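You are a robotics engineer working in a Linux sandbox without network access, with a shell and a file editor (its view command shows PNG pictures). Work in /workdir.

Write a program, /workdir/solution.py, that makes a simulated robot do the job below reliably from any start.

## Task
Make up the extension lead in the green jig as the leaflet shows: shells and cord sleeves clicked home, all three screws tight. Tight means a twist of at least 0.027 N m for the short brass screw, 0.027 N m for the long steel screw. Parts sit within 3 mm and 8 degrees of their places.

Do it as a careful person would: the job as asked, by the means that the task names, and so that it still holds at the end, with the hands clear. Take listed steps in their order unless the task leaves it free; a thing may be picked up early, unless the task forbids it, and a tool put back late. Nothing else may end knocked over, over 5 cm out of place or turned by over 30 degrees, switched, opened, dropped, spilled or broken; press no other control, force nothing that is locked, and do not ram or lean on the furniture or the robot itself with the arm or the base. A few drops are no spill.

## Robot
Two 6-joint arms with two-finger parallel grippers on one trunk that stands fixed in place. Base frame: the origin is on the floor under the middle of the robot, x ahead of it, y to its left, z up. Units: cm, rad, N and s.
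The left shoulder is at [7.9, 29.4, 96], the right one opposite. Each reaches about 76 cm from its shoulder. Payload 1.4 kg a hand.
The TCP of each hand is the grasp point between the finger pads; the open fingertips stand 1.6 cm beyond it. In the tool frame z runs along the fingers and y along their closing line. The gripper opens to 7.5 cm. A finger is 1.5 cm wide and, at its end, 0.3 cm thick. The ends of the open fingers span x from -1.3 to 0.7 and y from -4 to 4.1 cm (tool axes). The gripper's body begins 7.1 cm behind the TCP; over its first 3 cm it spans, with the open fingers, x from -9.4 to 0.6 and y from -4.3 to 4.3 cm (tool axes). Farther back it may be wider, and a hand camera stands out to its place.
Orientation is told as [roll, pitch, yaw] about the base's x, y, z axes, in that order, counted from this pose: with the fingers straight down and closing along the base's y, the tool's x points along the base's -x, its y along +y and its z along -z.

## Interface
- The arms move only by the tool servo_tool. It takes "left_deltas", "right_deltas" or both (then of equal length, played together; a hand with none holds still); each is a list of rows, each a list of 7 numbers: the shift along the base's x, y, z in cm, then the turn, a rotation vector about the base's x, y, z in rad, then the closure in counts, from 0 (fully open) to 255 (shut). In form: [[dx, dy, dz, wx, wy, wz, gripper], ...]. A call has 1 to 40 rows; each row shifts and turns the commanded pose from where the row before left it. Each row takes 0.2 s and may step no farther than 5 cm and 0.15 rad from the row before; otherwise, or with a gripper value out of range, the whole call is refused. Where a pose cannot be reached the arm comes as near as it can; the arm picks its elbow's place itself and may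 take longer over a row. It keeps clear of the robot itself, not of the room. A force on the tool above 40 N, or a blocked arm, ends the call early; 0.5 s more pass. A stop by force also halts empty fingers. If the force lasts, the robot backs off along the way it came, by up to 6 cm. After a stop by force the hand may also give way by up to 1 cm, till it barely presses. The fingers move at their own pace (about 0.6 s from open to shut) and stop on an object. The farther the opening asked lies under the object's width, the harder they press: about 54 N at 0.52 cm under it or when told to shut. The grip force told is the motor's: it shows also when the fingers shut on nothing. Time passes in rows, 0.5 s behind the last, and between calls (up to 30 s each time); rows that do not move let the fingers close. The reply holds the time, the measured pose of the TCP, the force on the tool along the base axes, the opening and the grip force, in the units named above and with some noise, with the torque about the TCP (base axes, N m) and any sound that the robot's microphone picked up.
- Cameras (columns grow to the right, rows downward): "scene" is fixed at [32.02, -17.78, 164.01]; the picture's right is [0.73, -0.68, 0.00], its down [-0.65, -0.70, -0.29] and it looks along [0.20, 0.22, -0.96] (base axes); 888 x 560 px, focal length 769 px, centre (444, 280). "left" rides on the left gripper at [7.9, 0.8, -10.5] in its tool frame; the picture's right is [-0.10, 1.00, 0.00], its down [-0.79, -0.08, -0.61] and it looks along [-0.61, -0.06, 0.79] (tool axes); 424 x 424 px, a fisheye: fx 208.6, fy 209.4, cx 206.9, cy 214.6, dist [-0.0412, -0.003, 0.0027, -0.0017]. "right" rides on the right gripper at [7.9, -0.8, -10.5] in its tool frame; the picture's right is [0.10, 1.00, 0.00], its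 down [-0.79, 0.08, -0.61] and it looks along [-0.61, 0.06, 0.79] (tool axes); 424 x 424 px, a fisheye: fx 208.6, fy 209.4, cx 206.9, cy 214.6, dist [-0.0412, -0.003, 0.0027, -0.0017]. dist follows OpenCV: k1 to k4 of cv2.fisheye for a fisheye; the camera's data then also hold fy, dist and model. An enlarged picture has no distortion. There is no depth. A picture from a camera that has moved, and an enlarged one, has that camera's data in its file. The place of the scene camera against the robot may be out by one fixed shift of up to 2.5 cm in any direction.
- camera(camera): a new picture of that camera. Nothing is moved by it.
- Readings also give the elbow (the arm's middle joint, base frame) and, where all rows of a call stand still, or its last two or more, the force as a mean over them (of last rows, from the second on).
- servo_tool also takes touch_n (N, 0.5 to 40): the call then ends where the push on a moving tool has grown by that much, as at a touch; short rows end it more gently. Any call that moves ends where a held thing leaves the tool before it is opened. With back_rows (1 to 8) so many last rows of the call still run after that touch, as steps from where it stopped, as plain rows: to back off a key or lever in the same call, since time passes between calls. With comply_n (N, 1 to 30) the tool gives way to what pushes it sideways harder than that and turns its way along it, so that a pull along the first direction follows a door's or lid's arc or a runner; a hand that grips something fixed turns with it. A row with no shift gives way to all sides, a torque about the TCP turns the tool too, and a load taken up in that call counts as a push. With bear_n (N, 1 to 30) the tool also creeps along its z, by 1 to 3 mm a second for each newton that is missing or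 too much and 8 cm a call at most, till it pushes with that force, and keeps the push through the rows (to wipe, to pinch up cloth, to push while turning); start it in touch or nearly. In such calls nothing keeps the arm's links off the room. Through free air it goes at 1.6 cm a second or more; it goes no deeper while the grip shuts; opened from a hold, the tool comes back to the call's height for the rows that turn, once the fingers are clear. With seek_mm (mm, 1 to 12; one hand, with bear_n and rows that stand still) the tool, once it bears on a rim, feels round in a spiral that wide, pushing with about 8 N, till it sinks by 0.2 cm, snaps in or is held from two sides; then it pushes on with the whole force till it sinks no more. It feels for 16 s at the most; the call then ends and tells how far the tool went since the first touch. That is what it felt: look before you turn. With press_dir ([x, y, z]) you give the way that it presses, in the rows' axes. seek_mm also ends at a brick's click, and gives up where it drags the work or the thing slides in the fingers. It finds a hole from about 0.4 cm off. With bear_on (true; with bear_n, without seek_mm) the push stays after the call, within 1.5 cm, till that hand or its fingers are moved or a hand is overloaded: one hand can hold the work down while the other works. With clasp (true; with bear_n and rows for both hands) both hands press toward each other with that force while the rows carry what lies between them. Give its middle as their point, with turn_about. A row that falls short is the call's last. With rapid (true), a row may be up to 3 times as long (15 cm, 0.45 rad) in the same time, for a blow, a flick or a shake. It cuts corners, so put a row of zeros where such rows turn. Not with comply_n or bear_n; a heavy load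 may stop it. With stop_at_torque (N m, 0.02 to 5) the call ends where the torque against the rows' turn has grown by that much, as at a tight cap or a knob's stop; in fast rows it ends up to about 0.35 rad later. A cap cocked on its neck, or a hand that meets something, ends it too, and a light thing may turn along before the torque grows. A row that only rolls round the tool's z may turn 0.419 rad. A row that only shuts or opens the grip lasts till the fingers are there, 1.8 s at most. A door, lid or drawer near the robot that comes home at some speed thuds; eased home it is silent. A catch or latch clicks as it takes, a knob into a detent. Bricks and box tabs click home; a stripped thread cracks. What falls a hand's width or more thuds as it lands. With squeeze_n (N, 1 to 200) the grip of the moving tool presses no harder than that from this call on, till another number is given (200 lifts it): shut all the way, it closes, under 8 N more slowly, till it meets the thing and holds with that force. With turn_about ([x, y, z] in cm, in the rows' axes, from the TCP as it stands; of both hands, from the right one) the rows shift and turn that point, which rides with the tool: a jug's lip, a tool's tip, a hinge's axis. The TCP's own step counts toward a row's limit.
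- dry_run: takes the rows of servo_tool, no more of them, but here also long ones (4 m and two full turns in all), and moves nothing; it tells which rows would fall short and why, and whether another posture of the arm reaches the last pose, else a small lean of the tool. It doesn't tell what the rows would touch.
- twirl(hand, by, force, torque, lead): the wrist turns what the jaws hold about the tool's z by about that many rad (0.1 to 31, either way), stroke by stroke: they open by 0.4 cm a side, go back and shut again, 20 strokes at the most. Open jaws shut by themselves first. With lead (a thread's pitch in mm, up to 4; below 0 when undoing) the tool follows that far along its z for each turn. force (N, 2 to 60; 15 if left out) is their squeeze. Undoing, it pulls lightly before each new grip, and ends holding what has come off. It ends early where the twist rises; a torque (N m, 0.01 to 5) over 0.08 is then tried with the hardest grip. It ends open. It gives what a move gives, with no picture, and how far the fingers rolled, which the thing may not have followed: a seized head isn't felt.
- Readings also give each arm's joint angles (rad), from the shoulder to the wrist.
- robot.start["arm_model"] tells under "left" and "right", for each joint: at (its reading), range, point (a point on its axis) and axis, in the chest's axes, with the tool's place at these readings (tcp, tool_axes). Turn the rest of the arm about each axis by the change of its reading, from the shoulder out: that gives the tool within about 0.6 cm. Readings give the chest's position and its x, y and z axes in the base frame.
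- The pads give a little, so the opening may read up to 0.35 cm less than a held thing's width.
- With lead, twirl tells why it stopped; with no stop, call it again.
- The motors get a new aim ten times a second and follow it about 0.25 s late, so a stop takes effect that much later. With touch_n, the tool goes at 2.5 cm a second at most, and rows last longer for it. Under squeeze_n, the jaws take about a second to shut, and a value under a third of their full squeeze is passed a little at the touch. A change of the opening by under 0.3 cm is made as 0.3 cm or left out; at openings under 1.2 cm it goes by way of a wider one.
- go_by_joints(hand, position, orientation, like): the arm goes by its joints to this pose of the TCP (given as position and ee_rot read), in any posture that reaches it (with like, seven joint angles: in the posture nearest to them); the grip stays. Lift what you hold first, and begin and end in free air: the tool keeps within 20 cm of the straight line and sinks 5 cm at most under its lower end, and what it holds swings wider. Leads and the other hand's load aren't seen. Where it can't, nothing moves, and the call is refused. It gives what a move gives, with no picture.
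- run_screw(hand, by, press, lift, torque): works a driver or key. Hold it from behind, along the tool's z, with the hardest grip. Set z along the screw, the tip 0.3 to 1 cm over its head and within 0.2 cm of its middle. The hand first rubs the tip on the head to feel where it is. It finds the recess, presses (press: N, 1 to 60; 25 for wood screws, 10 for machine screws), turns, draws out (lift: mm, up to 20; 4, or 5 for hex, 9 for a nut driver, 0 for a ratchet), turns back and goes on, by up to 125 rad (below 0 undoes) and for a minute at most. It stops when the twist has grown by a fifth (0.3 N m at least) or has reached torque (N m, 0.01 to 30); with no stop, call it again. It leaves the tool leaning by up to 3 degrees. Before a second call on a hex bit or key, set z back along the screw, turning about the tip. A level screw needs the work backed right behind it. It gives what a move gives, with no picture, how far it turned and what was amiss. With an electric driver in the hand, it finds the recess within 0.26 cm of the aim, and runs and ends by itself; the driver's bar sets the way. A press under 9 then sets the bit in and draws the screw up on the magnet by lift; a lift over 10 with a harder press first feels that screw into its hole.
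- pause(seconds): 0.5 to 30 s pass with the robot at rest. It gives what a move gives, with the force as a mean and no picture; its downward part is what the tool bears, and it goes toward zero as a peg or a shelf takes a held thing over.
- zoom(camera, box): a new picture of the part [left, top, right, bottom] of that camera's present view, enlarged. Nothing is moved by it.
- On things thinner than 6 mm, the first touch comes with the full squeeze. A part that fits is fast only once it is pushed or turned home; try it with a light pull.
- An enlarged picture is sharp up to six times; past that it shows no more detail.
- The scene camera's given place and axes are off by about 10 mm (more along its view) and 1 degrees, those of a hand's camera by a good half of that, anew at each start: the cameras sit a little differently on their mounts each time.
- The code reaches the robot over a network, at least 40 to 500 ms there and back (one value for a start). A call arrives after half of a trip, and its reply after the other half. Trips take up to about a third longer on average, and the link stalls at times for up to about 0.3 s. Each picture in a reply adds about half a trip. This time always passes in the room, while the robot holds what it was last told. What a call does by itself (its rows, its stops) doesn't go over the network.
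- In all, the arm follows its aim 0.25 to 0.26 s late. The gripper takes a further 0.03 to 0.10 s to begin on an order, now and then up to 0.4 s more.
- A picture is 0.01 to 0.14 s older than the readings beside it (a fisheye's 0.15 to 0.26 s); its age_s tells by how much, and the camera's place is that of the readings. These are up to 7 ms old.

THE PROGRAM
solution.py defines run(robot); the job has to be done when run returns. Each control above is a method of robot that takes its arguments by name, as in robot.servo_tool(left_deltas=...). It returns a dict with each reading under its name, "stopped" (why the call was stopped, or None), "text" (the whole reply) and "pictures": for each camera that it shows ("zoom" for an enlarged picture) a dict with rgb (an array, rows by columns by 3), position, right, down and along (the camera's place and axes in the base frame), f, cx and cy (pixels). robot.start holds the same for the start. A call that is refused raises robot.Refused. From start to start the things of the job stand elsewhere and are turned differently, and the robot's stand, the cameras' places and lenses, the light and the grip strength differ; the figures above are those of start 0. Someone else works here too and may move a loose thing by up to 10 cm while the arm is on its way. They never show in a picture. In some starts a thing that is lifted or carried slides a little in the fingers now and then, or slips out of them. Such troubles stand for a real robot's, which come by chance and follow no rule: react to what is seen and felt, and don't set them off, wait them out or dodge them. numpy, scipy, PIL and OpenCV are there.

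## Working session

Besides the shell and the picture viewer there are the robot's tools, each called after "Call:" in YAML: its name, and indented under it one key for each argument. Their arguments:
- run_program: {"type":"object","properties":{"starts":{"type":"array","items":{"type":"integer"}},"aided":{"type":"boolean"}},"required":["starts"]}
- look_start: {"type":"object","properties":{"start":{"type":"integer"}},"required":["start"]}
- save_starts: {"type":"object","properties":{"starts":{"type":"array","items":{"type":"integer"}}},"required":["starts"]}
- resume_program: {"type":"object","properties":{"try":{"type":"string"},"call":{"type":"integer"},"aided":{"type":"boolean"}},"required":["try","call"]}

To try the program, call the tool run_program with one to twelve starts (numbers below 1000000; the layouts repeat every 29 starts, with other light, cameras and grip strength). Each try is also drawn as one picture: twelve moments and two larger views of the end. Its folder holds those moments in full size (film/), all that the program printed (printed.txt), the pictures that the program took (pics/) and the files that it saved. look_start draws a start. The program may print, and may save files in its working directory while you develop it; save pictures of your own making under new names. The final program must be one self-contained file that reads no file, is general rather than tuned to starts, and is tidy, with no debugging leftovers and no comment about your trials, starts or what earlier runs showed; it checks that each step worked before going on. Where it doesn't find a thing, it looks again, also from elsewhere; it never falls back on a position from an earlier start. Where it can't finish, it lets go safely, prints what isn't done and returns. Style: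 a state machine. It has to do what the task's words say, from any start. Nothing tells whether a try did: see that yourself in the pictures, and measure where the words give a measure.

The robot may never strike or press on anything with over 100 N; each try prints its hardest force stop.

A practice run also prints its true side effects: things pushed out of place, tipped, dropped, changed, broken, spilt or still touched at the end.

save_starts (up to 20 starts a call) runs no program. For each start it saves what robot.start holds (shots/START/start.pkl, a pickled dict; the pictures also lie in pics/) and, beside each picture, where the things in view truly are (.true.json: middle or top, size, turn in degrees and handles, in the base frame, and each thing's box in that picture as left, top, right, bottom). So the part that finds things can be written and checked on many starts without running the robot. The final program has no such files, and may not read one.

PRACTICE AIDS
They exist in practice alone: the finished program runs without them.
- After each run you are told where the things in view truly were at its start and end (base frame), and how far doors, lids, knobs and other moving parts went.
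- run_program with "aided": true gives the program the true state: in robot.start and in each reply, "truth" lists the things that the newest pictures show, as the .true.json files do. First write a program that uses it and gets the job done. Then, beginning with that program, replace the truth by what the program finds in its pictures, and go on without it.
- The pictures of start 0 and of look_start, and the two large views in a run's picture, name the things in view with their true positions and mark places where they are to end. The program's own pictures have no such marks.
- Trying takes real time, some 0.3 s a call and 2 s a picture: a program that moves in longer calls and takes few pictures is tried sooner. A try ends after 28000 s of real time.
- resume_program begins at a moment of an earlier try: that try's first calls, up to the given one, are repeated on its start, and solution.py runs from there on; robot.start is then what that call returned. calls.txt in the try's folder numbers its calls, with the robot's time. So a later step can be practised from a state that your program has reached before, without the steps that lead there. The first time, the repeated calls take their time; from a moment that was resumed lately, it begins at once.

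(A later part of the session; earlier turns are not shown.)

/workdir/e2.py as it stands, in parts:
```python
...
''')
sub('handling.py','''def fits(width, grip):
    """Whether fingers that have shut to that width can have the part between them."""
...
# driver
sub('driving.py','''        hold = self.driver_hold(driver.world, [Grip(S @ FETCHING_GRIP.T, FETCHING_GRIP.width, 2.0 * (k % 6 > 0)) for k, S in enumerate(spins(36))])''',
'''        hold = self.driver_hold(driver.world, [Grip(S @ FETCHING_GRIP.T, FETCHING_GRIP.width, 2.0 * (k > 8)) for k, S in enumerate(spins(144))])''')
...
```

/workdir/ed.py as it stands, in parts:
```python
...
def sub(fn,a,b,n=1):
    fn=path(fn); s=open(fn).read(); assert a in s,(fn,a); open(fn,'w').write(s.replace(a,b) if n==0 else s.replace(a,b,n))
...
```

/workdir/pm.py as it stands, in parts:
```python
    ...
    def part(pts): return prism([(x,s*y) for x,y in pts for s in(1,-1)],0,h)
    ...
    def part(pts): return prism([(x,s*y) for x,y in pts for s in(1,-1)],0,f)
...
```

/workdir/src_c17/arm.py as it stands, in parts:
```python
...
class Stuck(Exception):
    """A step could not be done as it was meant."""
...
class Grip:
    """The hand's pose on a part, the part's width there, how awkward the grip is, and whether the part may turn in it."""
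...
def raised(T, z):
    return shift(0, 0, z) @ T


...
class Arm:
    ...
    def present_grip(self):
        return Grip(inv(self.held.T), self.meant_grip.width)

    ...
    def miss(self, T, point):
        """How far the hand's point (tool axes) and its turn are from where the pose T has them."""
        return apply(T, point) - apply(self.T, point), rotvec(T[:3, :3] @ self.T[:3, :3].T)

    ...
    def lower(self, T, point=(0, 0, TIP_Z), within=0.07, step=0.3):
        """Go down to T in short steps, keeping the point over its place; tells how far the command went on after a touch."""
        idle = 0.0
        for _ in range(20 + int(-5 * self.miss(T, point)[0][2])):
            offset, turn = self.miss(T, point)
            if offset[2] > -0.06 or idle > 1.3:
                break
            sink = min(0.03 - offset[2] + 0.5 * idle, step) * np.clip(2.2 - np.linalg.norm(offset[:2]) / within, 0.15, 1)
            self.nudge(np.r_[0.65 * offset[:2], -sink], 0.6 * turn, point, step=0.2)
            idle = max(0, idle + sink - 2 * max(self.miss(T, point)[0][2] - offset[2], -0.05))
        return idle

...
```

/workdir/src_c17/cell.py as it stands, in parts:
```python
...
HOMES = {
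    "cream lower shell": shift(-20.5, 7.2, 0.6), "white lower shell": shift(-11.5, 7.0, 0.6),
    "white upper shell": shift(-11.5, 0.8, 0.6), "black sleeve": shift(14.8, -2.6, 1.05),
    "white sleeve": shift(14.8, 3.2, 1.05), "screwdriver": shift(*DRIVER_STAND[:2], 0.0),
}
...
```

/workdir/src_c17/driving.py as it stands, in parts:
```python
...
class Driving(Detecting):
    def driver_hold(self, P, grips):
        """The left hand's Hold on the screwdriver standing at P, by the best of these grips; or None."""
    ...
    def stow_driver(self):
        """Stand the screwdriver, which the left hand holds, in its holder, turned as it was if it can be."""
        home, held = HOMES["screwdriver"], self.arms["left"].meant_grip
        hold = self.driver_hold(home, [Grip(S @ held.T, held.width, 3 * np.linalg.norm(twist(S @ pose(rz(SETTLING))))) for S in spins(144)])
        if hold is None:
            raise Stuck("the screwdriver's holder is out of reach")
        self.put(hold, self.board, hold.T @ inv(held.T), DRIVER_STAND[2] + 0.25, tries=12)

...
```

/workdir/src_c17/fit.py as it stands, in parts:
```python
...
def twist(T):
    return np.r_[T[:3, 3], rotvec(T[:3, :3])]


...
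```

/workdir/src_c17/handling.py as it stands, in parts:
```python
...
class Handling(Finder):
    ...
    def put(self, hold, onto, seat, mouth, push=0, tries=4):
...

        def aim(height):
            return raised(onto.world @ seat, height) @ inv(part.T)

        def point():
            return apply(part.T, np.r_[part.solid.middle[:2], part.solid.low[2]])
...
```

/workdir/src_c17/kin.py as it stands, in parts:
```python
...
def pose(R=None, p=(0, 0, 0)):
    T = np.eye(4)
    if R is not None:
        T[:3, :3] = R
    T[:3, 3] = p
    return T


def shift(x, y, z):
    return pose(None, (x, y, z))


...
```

```bash
cd /workdir; cat > e8.py <<'E'
from ed import sub
sub('cell.py','"screwdriver": shift(*DRIVER_STAND[:2], 0.0),','"screwdriver": shift(*DRIVER_STAND[:2] + (0, 0.12), 0.0),')
sub('driving.py','''        home, held = HOMES["screwdriver"], self.arms["left"].meant_grip
        hold = self.driver_hold(home, [Grip(S @ held.T, held.width, 3 * np''','''        home, arm = HOMES["screwdriver"], self.arms["left"]
        held = arm.meant_grip = arm.present_grip()
        hold = self.driver_hold(home, [Grip(S @ held.T, held.width, 1.5 * np''')
sub('handling.py','''        def aim(height):
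            return raised(onto.world @ seat, height) @ inv(part.T)
''','''        def aim(height):
            idle_spin = twist(arm.meant_grip.T @ part.T)[5] * (part.kind == "screwdriver")
            return raised(onto.world @ seat, height) @ pose(rz(idle_spin)) @ inv(part.T)
''')
sub('arm.py','''        idle = 0.0
        for _ in range(20 + int(-5 * self.miss(T, point)[0][2])):
            offset, turn = self.miss(T, point)
''','''        idle, lag = 0.0, self.lag
        for _ in range(20 + int(-5 * self.miss(T, point)[0][2])):
            offset, turn = self.miss(T, point)
            if np.linalg.norm((self.lag - lag)[:2]) > 2:
                raise Stuck("the %s hand is held up" % self.side)
''')
E
python3 e8.py; P="==|route|step|PICK|PUT|trouble|seat|found|shut|taken|shove" ./lg.sh 088_start104 330 840 | grep -vE "== (ROUTE|PICK|NEXT|CHECK)" | cut -c1-150; cat src/plan.py
```

```text
[349] route prong 6.649
[349] route prong 1.577
[349] PICK right tilt=[-24. 0.] x=[-0.1 -0.9] open=1.50 cost=0.20 gT=[0.06 0. 1.64] w=0.40 drop=0.00 [-8.45 -8.7 0.26 -8.27 -7.35 -93.83]
[364] shut [0.063 -0.089 -0.084 -0.001 0.002 0. ] 0.28 0.4 15.1
[372] step SEAT 0.313 True
[372] PUT right tilt=[-34. -0.] x=[0.8 -0. ] open=1.50 cost=0.15 gT=[0.06 0. 1.64] w=0.40 drop=0.00 [-2.25 -0.95 0.55 0. 0. 0. ]
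[400] seat prong [0.005 0.034 0.021 0.007 -0.003 -0.004]
[400] route prong inf
[400] == FREE prong real 1032 cpu 168
[400] PICK left tilt=[0. -0.] x=[-1. 0.2] open=1.09 cost=0.22 gT=[-0.41 -1.48 0.2 ] w=0.39 drop=0.00 [-13.08 -11.72 -0.67 -8.26 -120.06 123.9 ]
[422] shut [0.058 -0.001 0.112 0.001 0.001 -0. ] 0.28 0.395 23.5
[450] found prong 20.759 0.662 [-7.525 -7.729 0.312 -1.515 0.602 -0.612]
[450] found prong 20.115 0.686 [-7.526 -7.727 0.296 -1.516 0.603 -0.612]
[450] route prong inf
[450] == FREE prong real 1190 cpu 197
[450] PICK left tilt=[-12. -0.] x=[0.7 -0.7] open=1.49 cost=0.09 gT=[0.07 -1.55 0.11] w=0.39 drop=0.00 [-7.52 -7.73 0.31 -86.77 34.47 -35.08]
[470] shut [0.007 -0.044 0.084 -0.001 -0.001 0.005] 0.28 0.39 26.7
[498] found prong 20.59 0.651 [-7.485 -6.485 0.322 -0.061 2.226 -2.213]
[498] found prong 20.037 0.75 [-7.478 -6.505 0.262 -0.061 2.223 -2.218]
[498] route prong inf
[498] == FREE prong real 1327 cpu 218
[498] PICK left tilt=[12. -0.] x=[1. 0.] open=1.49 cost=0.08 gT=[0.17 -1.53 0.14] w=0.39 drop=0.00 [-7.49 -6.48 0.32 -3.5 127.55 -126.8 ]
[525] shut [0.08 0.007 0.076 -0.003 0.005 0.001] 0.28 0.392 17.4
[551] found prong 20.492 0.679 [-7.575 -6.591 0.281 0.038 -2.219 2.211]
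[551] found prong 19.306 0.716 [-7.579 -6.589 0.245 0.037 -2.22 2.21 ]
[551] route prong inf
[551] == FREE prong real 1458 cpu 239
[551] PICK left tilt=[-12. 0.] x=[-1. -0.] open=1.49 cost=0.10 gT=[0.1 -1.55 0.14] w=0.39 drop=0.00 [-7.57 -6.59 0.28 2.2 -127.13 126.69]
[575] shut [0.008 0.03 0.075 -0. -0.001 0.001] 0.3 0.392 11.0
[601] found prong 21.496 0.819 [-7.597 -7.585 0.308 0.018 -2.221 2.209]
[601] found prong 20.722 0.892 [-7.594 -7.595 0.222 0.008 -2.256 2.174]
[601] route prong inf
[601] == FREE prong real 1581 cpu 257
[601] PICK left tilt=[-0. -0.] x=[1. 0.] open=1.49 cost=0.21 gT=[0.08 -1.48 0.14] w=0.39 drop=0.00 [-7.6 -7.58 0.31 1.03 -127.28 126.58]
[623] shut [0.019 -0.01 0.097 0. -0.001 -0.001] 0.28 0.392 14.4
[648] found prong 13.403 0.613 [-7.719 -7.35 0.284 -0.669 -1.742 1.775]
[648] found prong 12.137 0.678 [-7.722 -7.337 0.233 -0.668 -1.742 1.775]
[648] route prong inf
[648] == FREE prong real 1704 cpu 279
[648] PICK left tilt=[0. 0.] x=[-0.7 0.7] open=1.49 cost=0.07 gT=[-0. -1.47 0.2 ] w=0.39 drop=0.00 [-7.72 -7.35 0.28 -38.35 -99.79 101.7 ]
[667] shut [0.196 -0.044 0.086 -0.002 0.004 -0.002] 0.62 0.395 33.1
[692] found prong 19.686 0.735 [-8.315 -5.255 0.304 -0.702 -1.792 1.755]
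[692] found prong 19.387 0.735 [-8.302 -5.269 0.238 -0.705 -1.796 1.751]
[692] route prong inf
[692] == FREE prong real 1798 cpu 297
[692] PICK left tilt=[-0. -0.] x=[0.7 -0.7] open=1.49 cost=0.22 gT=[0.08 -1.48 0.13] w=0.39 drop=0.00 [-8.31 -5.25 0.3 -40.24 -102.66 100.57]
[717] shut [0.012 -0.023 0.073 -0.001 0.006 -0.001] 0.64 0.391 27.4
[744] found prong 17.663 0.592 [-7.888 -5.145 0.344 -0.042 2.256 -2.164]
[744] found prong 15.911 0.725 [-7.912 -5.141 0.233 -0.051 2.258 -2.167]
[744] route prong inf
[744] == FREE prong real 1900 cpu 315
[744] PICK left tilt=[12. -0.] x=[1. 0.] open=1.49 cost=0.04 gT=[0.14 -1.53 0.09] w=0.39 drop=0.00 [-7.89 -5.15 0.34 -2.43 129.28 -124. ]
[769] shut [0.099 -0.018 0.065 0.004 0.006 0.004] 0.3 0.389 12.3
[794] found prong 19.568 0.609 [-8.01 -5.173 0.332 0.023 -2.226 2.199]
[794] found prong 18.503 0.726 [-8.032 -5.168 0.243 0.02 -2.231 2.194]
[794] route prong inf
[794] == FREE prong real 1998 cpu 331
[794] PICK left tilt=[-0. -0.] x=[1. 0.] open=1.49 cost=0.16 gT=[0.08 -1.47 0.13] w=0.39 drop=0.00 [-8.01 -5.17 0.33 1.29 -127.51 126.01]
[816] shut [0.024 0.039 0.095 0.002 0. 0.002] 0.56 0.391 15.7
[819] trouble the prong has slipped out
[819] == RECOVER prong real 2038 cpu 337
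[836] found prong 15.603 0.822 [-17.081 -2.812 0.263 1.405 0.877 0.973]
[836] found prong 15.469 0.845 [-17.078 -2.811 0.242 1.405 0.879 0.972]
[836] route prong inf
[836] == FREE prong real 2118 cpu 356
[836] trouble the fingers cannot get at the prong
[836] == FINISH prong real 2118 cpu 356
from passing import *

# ---------------------------------------------------------------- choosing grips and ways

MAP_CORNER, MAP_CELL = np.array([-60.0, -22.0]), 0.2
PASS_COST, STAGE_COST = 0.8, 1.6

Shove = namedtuple("Shove", "body way on_top arm T point")


class Goal:
    """The seats of a part on another body, the heights above them at which it may be let go, and how wide the fingers open then."""

    def __init__(self, onto, seats, drops, snug):
        self.onto, self.seats, self.drops = onto, seats, np.arange(drops[0], drops[1] + 0.01, 0.1)
        self.margins = MARGINS + (0.1,) * snug


def reach(arm, P, grip):
    """What a grip on a part at P costs at the least."""
    return np.inf if grip.T[:3, 2] @ P[2, :3] > -0.4 else strain(arm, P @ grip.T, raised(P @ grip.T, HOVER))


class Planner(Passing):
    def heights(self, *but):
        """A function that tells the height of the highest known thing at each point."""
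        grid = np.full((220, 500), TABLE_Z, np.float32)
        pieces = [apply(b.world, piece) for b in self.obstacles(self.room, *but) for piece in b.solid.pieces]
        for corners in sorted(pieces, key=lambda c: c[:, 2].max()):
            outline = cv2.convexHull(np.round((corners[:, :2] - MAP_CORNER) / MAP_CELL).astype(np.int32))
            cv2.fillConvexPoly(grid, outline, float(corners[:, 2].max()))

        def height(points):
            cells = np.clip(np.round((np.asarray(points)[..., :2] - MAP_CORNER) / MAP_CELL).astype(int), 0, (499, 219))
            return grid[cells[..., 1], cells[..., 0]]
        return height

    def stages(self, part, R, count=5):
        """Poses, each with a cost, in which the part could lie, resting like that, free and level on the board or (but for screws) the jig."""
        height, rest = self.heights(part), lying(part.kind, R)
        half = apply(rest, part.solid.corners).max(0)[:2]
        grid = np.array(list(product(*(np.linspace(-1, 1, int(4 * h) + 8) for h in half), [0])))
        spots = np.array(list(product(np.arange(*(9, 20) if part.corded else (-29, 4.1), 0.5), np.arange(-9, 6.1, 0.5), [0])))
        spots[:, 2] = height(spots)
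        spots = spots[(np.abs(spots[:, 2]) < 0.1) | (np.abs(spots[:, 2] - JIG_CLEAR) < 0.1 * ("screw" not in part.kind))]

        def levels(size, yaw):
            return height(spots[:, None] + (grid * np.r_[size, 0]) @ rz(yaw).T) - spots[:, 2:]

        poses = []
        for yaw in np.radians(np.arange(0, 1 if part.corded else 180, 30)):
            around = [levels(half + margin, yaw) for margin in (0.3, 0.7, 1.1, 1.5)]
            room = sum((level.max(1) < 0.05) * (0.5 + 0.5 * (level.min(1) > -0.05)) for level in around)
            room *= np.abs(levels(np.maximum(0.7 * half, np.minimum(half + 0.6, 1.2)), yaw)).max(1) < 0.05
            cost, taken = 0.3 * (4 - room) + 0.2 * (spots[:, 2] < 1) + 0.04 * np.maximum(spots[:, 1], 0), []
            for k in np.argsort(cost)[:np.count_nonzero(room)]:
                if room[k] and len(taken) < count and all(np.linalg.norm(spots[k] - spot) > 14 / np.sqrt(count) for spot in taken):
                    taken.append(spots[k])
                    poses += [(cost[k], pose(rz(yaw + turn), spots[k]) @ rest) for turn in (0, np.pi)]
        return [(cost, P) for cost, P in poses if P[0, 0] > 0.5 or not part.corded]

    def set_down(self, arm):
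        """Lay the held part on a free place, however it lies between the fingers."""
        part, options = arm.held, []
        places = sorted(self.stages(part, rests(part.kind)[0]), key=lambda place: place[0])[:40:2]
        for (cost, P), yaw, pitch in product(places, np.radians(np.arange(0, 360, 45)), PITCHES):
            T = pose(rz(yaw) @ DOWN @ ry(pitch))
            corners = [apply(*pair) for pair in ((T @ part.T, part.solid.corners), (T, FINGERS[1].corners))]
            middle, ground = apply(T @ part.T, part.solid.middle), apply(P, part.solid.corners)[:, 2].min()
            lowest = np.vstack(corners)[:, 2].min()
            T = shift(*(apply(P, part.solid.middle) - middle)[:2], ground + 0.2 - lowest) @ T
            if (T @ part.T)[0, 0] > 0.6 or not part.corded:
                options.append((cost + middle[2] - lowest, T))

        def judge(item):
            cost, T = item
            cost += strain(arm, T, raised(T, HOVER))
            return cost < np.inf and gap(arm.solids(T, arm.width + 1.2, True), self.obstacles(), 0.1) >= 0.1 and (cost, T)

        T = cheapest([(option[0], option) for option in options], judge)[1]
        if T is None:
            raise Stuck("there is no place for the %s" % part.kind)
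        self.go(arm, raised(T, HOVER))
        arm.set_on(T, within=0.25)
        self.let_go(arm, arm.width + 1.2)

    def any_hold(self, part, seed):
        """A Hold with which to take a part out of an awkward place or posture, or None; another seed favours other holds."""
        def judge(pair):
            hold = self.hold(pair[0], part, part.world, pair[1], PICK_DROPS + (0.14, 0.2))
            return hold and (hold.cost + pair[1].cost + random.uniform(0, 0.15 * seed), hold)

        random = np.random.default_rng(seed)
        pairs = product(self.arms.values(), GRIPS[part.kind] + list(rough_grips(part.solid, part.world)))
        return cheapest([(grip.cost + reach(arm, part.world, grip), (arm, grip)) for arm, grip in pairs], judge, patience=6)[1]

    def cramp(self, part):
        """A cost for what stands round a part, and for there being no hold on it."""
        height, corners = self.heights(part), apply(part.world, part.solid.outline[::len(part.solid.outline) // 30])
        around = np.array([rz(k * np.pi / 4)[0] * margin for k in range(8) for margin in (0.3, 0.6, 0.9, 1.2)])
        held = any(self.hold(arm, part, part.world, grip, PICK_DROPS[-1:]) for arm, grip in product(self.arms.values(), GRIPS[part.kind]))
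        return 6 * np.mean(height(corners[:, None] + around) > corners[:, 2].min() + 0.15) + 1.5 * (not held)

    def shover(self, body, way, steps, ground):
        """The cost and a Shove that takes a body through the steps: by a fingertip behind it, or else by one that bears on it."""
        def fits_at(arm, T):
            room = min(gap(arm.solids(raised(T, z), 0.0), things + [body] * (not on_top), 0.2) for z in (0.15 * (not on_top), 0.8))
            return room > 0.03 and min(room, *(gap(arm.solids(step @ T, 0.0), things, 0.2) for step in steps[2::2]))

        things, points, across = self.obstacles(body), apply(body.world, body.solid.outline), np.cross(UP, way)
        turns, length = np.arctan2(way[1], way[0]) + np.radians([90, 180, 270]), steps[-1][:3, 3] @ way
        back, on_top = np.r_[body.middle[:2], ground + 0.06] + way * ((points - body.middle) @ way).min(), False
        for aside, behind in product((0, 0.3, -0.3, 0.55, -0.55), (0.55, 0.9)):
            cost, how = self.fingertip(back + aside * across - behind * way, turns, fits_at, WIDE)
            if how is not None:
                return 0.3 * cost + 0.5 * abs(aside), Shove(body, way * (length + behind - 0.3), on_top, *how)
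        on_top = True
        for ahead, aside in product((0, 0.15, 0.3), (0, 0.4, -0.4, 0.8, -0.8)):
            spot = body.middle + aside * across + ahead * way
            under = points[(np.abs((points - spot) @ way) < 0.2) & (np.abs((points - spot) @ across) < 0.4)]
            if len(under) and under[:, 2].max() > body.middle[2] + 0.1:
                cost, how = self.fingertip(np.r_[spot[:2], under[:, 2].max()], turns, fits_at)
                if how is not None:
                    return 0.4 * length + 0.3 * cost + 0.5 * abs(aside) + ahead, Shove(body, way * length, on_top, *how)
        return np.inf, None

    def best_shove(self, part, loose):
        """The Shove of a part, or of a loose one beside it, that makes most room round the part; or None."""
        def judge(item):
            cost, body, way, steps = item
            extra, shove = self.shover(body, way, steps, height(body.middle))
            return shove and (cost + extra, shove)

        options, height = [], self.heights(*loose)
        for body in (b for b in loose if b is part or gap([(part.world, part.solid)], [b], 1.0) < 1.0):
            start, things = body.T, self.obstacles(body)
            along = start[:3, 2] if "screw" in body.kind else start[:3, 0]
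            for turn, length in product(np.arange(8) * np.pi / 4, (0.6, 1.5, 2.7, 4.2)):
                way = rz(turn) @ unit(along * (1, 1, 0))
                steps = [shift(*t * way + 0.12 * UP) for t in np.arange(0, length + 0.1, 0.3)]
                rooms = [gap([(step @ start, body.solid)], things, 0.1) for step in steps]
                track = body.middle + np.outer(np.arange(0.3, length + 0.4, 0.3), way)
                if min(rooms) > rooms[0] - 0.03 and np.ptp(height(track)) < 0.1 and track[-1, 1] > min(TABLE_EDGE + 0.6, track[0, 1]):
                    body.T = shift(*length * way) @ start
                    cost = self.cramp(part) + 0.08 * length + 0.3 * abs(np.sin(2 * turn))
                    options.append((cost, (cost, body, way, steps)))
                    body.T = start
        return cheapest(options, judge, patience=3)[1]

    def shove(self, body, way, on_top, arm, T, point):
        """Slide a body over the ground with the shut fingers."""
        self.note("shove", body.kind, way, on_top, arm.side, T[:3, 0], T[:3, 2])
        T = self.come_over(arm, T, point, body)
        idle = arm.lower(raised(T, -0.4 if on_top else -0.1), point)
        arm.nudge((0.55 if on_top else 1) * idle * UP, step=0.5)
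        T = shift(*(T - arm.T)[:2, 3], 0) @ arm.T
        for share in np.linspace(0, 1, int(np.linalg.norm(way) / 0.6) + 2)[1:]:
            arm.settle(shift(*share * way) @ T, point, within=(0.15, 0.15, 0.1), angle=0.04, tries=6 if on_top else 2)
        lag = arm.base[:3, :3] @ (arm.command - arm.read)[:3, 3]
        arm.nudge(-max(0.4, lag @ unit(way)) * unit(way))
        arm.rise(HOVER)
        body.T = shift(*way / 2) @ body.T


class Route:
    """Finds the cheapest way for a part to its goal: with one grip, from hand to hand, or by laying it down between."""

    def __init__(self, cell, part, goal):
        self.cell, self.part, self.goal = cell, part, goal
        self.pairs = list(product(cell.arms.values(), GRIPS[part.kind]))
        self.finish, self.passing, self.least, self.stages = map(cache, (self.finish, self.passing, self.least, self.stages))

    def least(self, arm, grip):
        return min(reach(arm, self.goal.onto.world @ seat, grip) for seat in self.goal.seats)

    def bound(self, arm, grip):
        return min(self.least(arm, grip), PASS_COST + 0.5)

    def finish(self, arm, grip):
        """The cost, and the Hold and the seat, for seating the part with this grip."""
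        def judge(seat):
            hold = self.cell.hold(arm, self.part, self.goal.onto.world @ seat, grip, self.goal.drops, self.goal.margins)
            return hold and (hold.cost, (hold, seat))

        return cheapest([(reach(arm, self.goal.onto.world @ seat, grip), seat) for seat in self.goal.seats], judge)

    def passing(self, giver, give, need=0.27):
        """The cost and the Meeting for passing the part to a grip with which the other hand can seat it."""
        taker = self.cell.other(giver)

        def judge(item):
            grip, S = item
            cost = PASS_COST + grip.cost + self.finish(taker, grip)[0]
            meeting = cost < np.inf and self.cell.meeting(self.part, giver, give, Grip(S @ grip.T, grip.width), need)
            return meeting and (cost + meeting.cost, meeting)

        options = [(PASS_COST + 0.5 + grip.cost + self.least(taker, grip) + 0.5 * abs((S @ grip.T)[:3, 2] @ give.T[:3, 2]), (grip, S))
                   for grip, S in product(GRIPS[self.part.kind], likenesses(self.part.kind))]
        return cheapest(options, judge)

    def relaying(self, giver, give):
        """The cost and the Meeting for passing the part to a grip with which the other hand can lay it down upright."""
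        def judge(grip):
            meeting = self.cell.meeting(self.part, giver, give, grip, 0.27)
            return meeting and (PASS_COST + grip.cost + meeting.cost + self.laying(self.cell.other(giver), grip)[0], meeting)

        return cheapest([(grip.cost, grip) for grip in GRIPS[self.part.kind] if grip.T[2, 2] < -0.8], judge, patience=2)

    def onward(self, arm, grip):
        cost = self.finish(arm, grip)[0]
        return cost if cost < PASS_COST + 1 else min(cost, self.passing(arm, grip)[0])

    def taking(self, P):
        """The cost and the Hold for taking the part at P, so that it need not be laid down again."""
        def judge(pair):
            hold = self.cell.hold(pair[0], self.part, P, pair[1], PICK_DROPS)
            return hold and (hold.cost + pair[1].cost + self.onward(*pair), hold)

        options = [(grip.cost + reach(arm, P, grip), (arm, grip)) for arm, grip in self.pairs]
        return cheapest([(cost + self.bound(*pair), pair) for cost, pair in options if cost < np.inf], judge)

    def stages(self, k):
        """Places where the part could lie in its k-th way, each with a lower bound of what it costs from there."""
        for count, dearest in ((5, 1.2), (16, np.inf))[:1 + (k == 0)]:
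            found = []
            for cost, P in self.cell.stages(self.part, rests(self.part.kind)[k], count):
                options = [(grip.cost + reach(arm, P, grip), (arm, grip)) for arm, grip in self.pairs if grip.cost < dearest]
                options = [(own + self.bound(*pair), (own, pair)) for own, pair in options if own < np.inf]
                found.append((cost, cheapest(options, lambda item: (item[0] + self.onward(*item[1]), item))[0], P))
            if any(ahead < np.inf for _, ahead, _ in found):
                break
        return found

    def laying(self, arm, grip, limit=np.inf):
        """The cost, and the Hold and the part's pose, for laying it down from this grip where it can be taken better."""
        def judge(item):
            cost, P, S = item
            hold = self.cell.hold(arm, self.part, P @ S, grip, np.arange(0, 0.7, 0.1))
            return hold and (STAGE_COST + cost + hold.cost + self.taking(P)[0], (hold, P @ S))

        options = []
        for k, R in enumerate(rests(self.part.kind)):
            S = min(likenesses(self.part.kind), key=lambda S: (R @ S[:3, :3] @ grip.T[:3, 2])[2])
            if (R @ S[:3, :3] @ grip.T[:3, 2])[2] < -0.5:
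                options += [(STAGE_COST + cost + ahead + reach(arm, P @ S, grip), (cost, P, S)) for cost, ahead, P in self.stages(k)]
        return cheapest(options, judge, limit, 3)

    def first_hold(self):
        """The cost, and the Hold with which to take the part where it lies (or None)."""
        P = self.part.world
        cost, best = self.taking(P)
        if cost > STAGE_COST + 0.8:
            holds = []
            for arm in self.cell.arms.values():
                options = sorted(((grip.cost + reach(arm, P, grip), grip) for grip in GRIPS[self.part.kind]), key=lambda o: o[0])
                holds += islice(filter(None, (self.cell.hold(arm, self.part, P, grip, PICK_DROPS) for bound, grip in options if bound < np.inf)), 3)
            for hold in holds:
                own = hold.cost + hold.grip.cost
                cost, best = min((cost, best), (own + self.laying(hold.arm, hold.grip, cost - own)[0], hold), key=lambda o: o[0])
            for hold in holds * (best is None):
                cost, best = min((cost, best), (hold.cost + hold.grip.cost + self.relaying(hold.arm, hold.grip)[0], hold), key=lambda o: o[0])
        self.cell.note("route", self.part.kind, cost)
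        return cost, best

    def next_step(self, arm):
        """What to do with the held part: ("SEAT", (Hold, seat)), ("PASS", Meeting) or ("LAY", (Hold, pose))."""
        present, meant = arm.present_grip(), arm.meant_grip
        near = np.linalg.norm(twist(inv(meant.T) @ present.T) * (1, 1, 1, 2, 2, 2)) < 0.25
        for grip in [meant, present][::1 if near else -1]:
            cost, how = self.finish(arm, grip)
            steps = [("SEAT", cost + (how is not None and reach(arm, self.goal.onto.world @ how[1], present)), how)]
            if steps[0][1] > PASS_COST + 2:
                steps.append(("PASS", *self.passing(arm, grip, 0.27 if grip is meant else 0.15)))
                steps.append(("LAY", *self.laying(arm, grip, min(step[1] for step in steps) - 0.7)))
            if all(step[1] == np.inf for step in steps):
                steps.append(("PASS", *self.relaying(arm, grip)))
            name, cost, how = min(steps, key=lambda step: step[1])
            self.cell.note("step", name, cost, near)
            if cost < np.inf:
                return name, how
        raise Stuck("the %s cannot be taken on as it is held" % self.part.kind)
```

```bash
cd /workdir; ls; wc -l src/*.py
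```

```text
__pycache__
a2.py
a3.py
an.py
big.py
build.py
cal1.py
cal2.py
cal3.py
cams1.pkl
cams2.pkl
cams3.pkl
colours.pkl
cp.py
crop.py
dbg.py
dev.py
e1.py
e2.py
e3.py
e4.py
e5.py
e6.py
e7.py
e8.py
ed.py
exp.py
final.py
finger.pkl
finger2.pkl
fit5.pkl
full.sh
hm.py
last.sh
lg.sh
mock.py
mont.py
objs.pkl
off.sh
olddbg.py
oldfit.py
pfit.py
pics
plot.py
pm.py
reg1.py
reg2.py
reg3.py
reg4.py
reg5.py
rep.py
replay.py
rs.sh
runs
runs_off
scr.sh
sh2.py
shots
show.py
solution.py
src
src_c11
src_c16
src_c17
start0
study.py
sum.sh
t1.py
t10.py
t11.py
t12.py
t13.py
t14.py
t15.py
t16.py
t17.py
t18.py
t19.py
t2.py
t20.py
t21.py
t22.py
t23.py
t24.py
t25.py
t3.py
t30.py
t31.py
t32.py
t33.py
t34.py
t35.py
t36.py
t37.py
t38.py
t39.py
t4.py
t40.py
t41.py
t5.py
t6.py
t7.py
t8.py
t9.py
tru.py
v1.py
v2.py
v3.py
v4.py
v5.py
v6.py
xs.py
   316 src/arm.py
   387 src/cell.py
   291 src/detect.py
   212 src/driving.py
   443 src/fit.py
   109 src/grips.py
    39 src/hand.py
   292 src/handling.py
   313 src/job.py
   136 src/kin.py
   173 src/parts.py
   131 src/passing.py
   281 src/plan.py
    69 src/search.py
  3192 total
```

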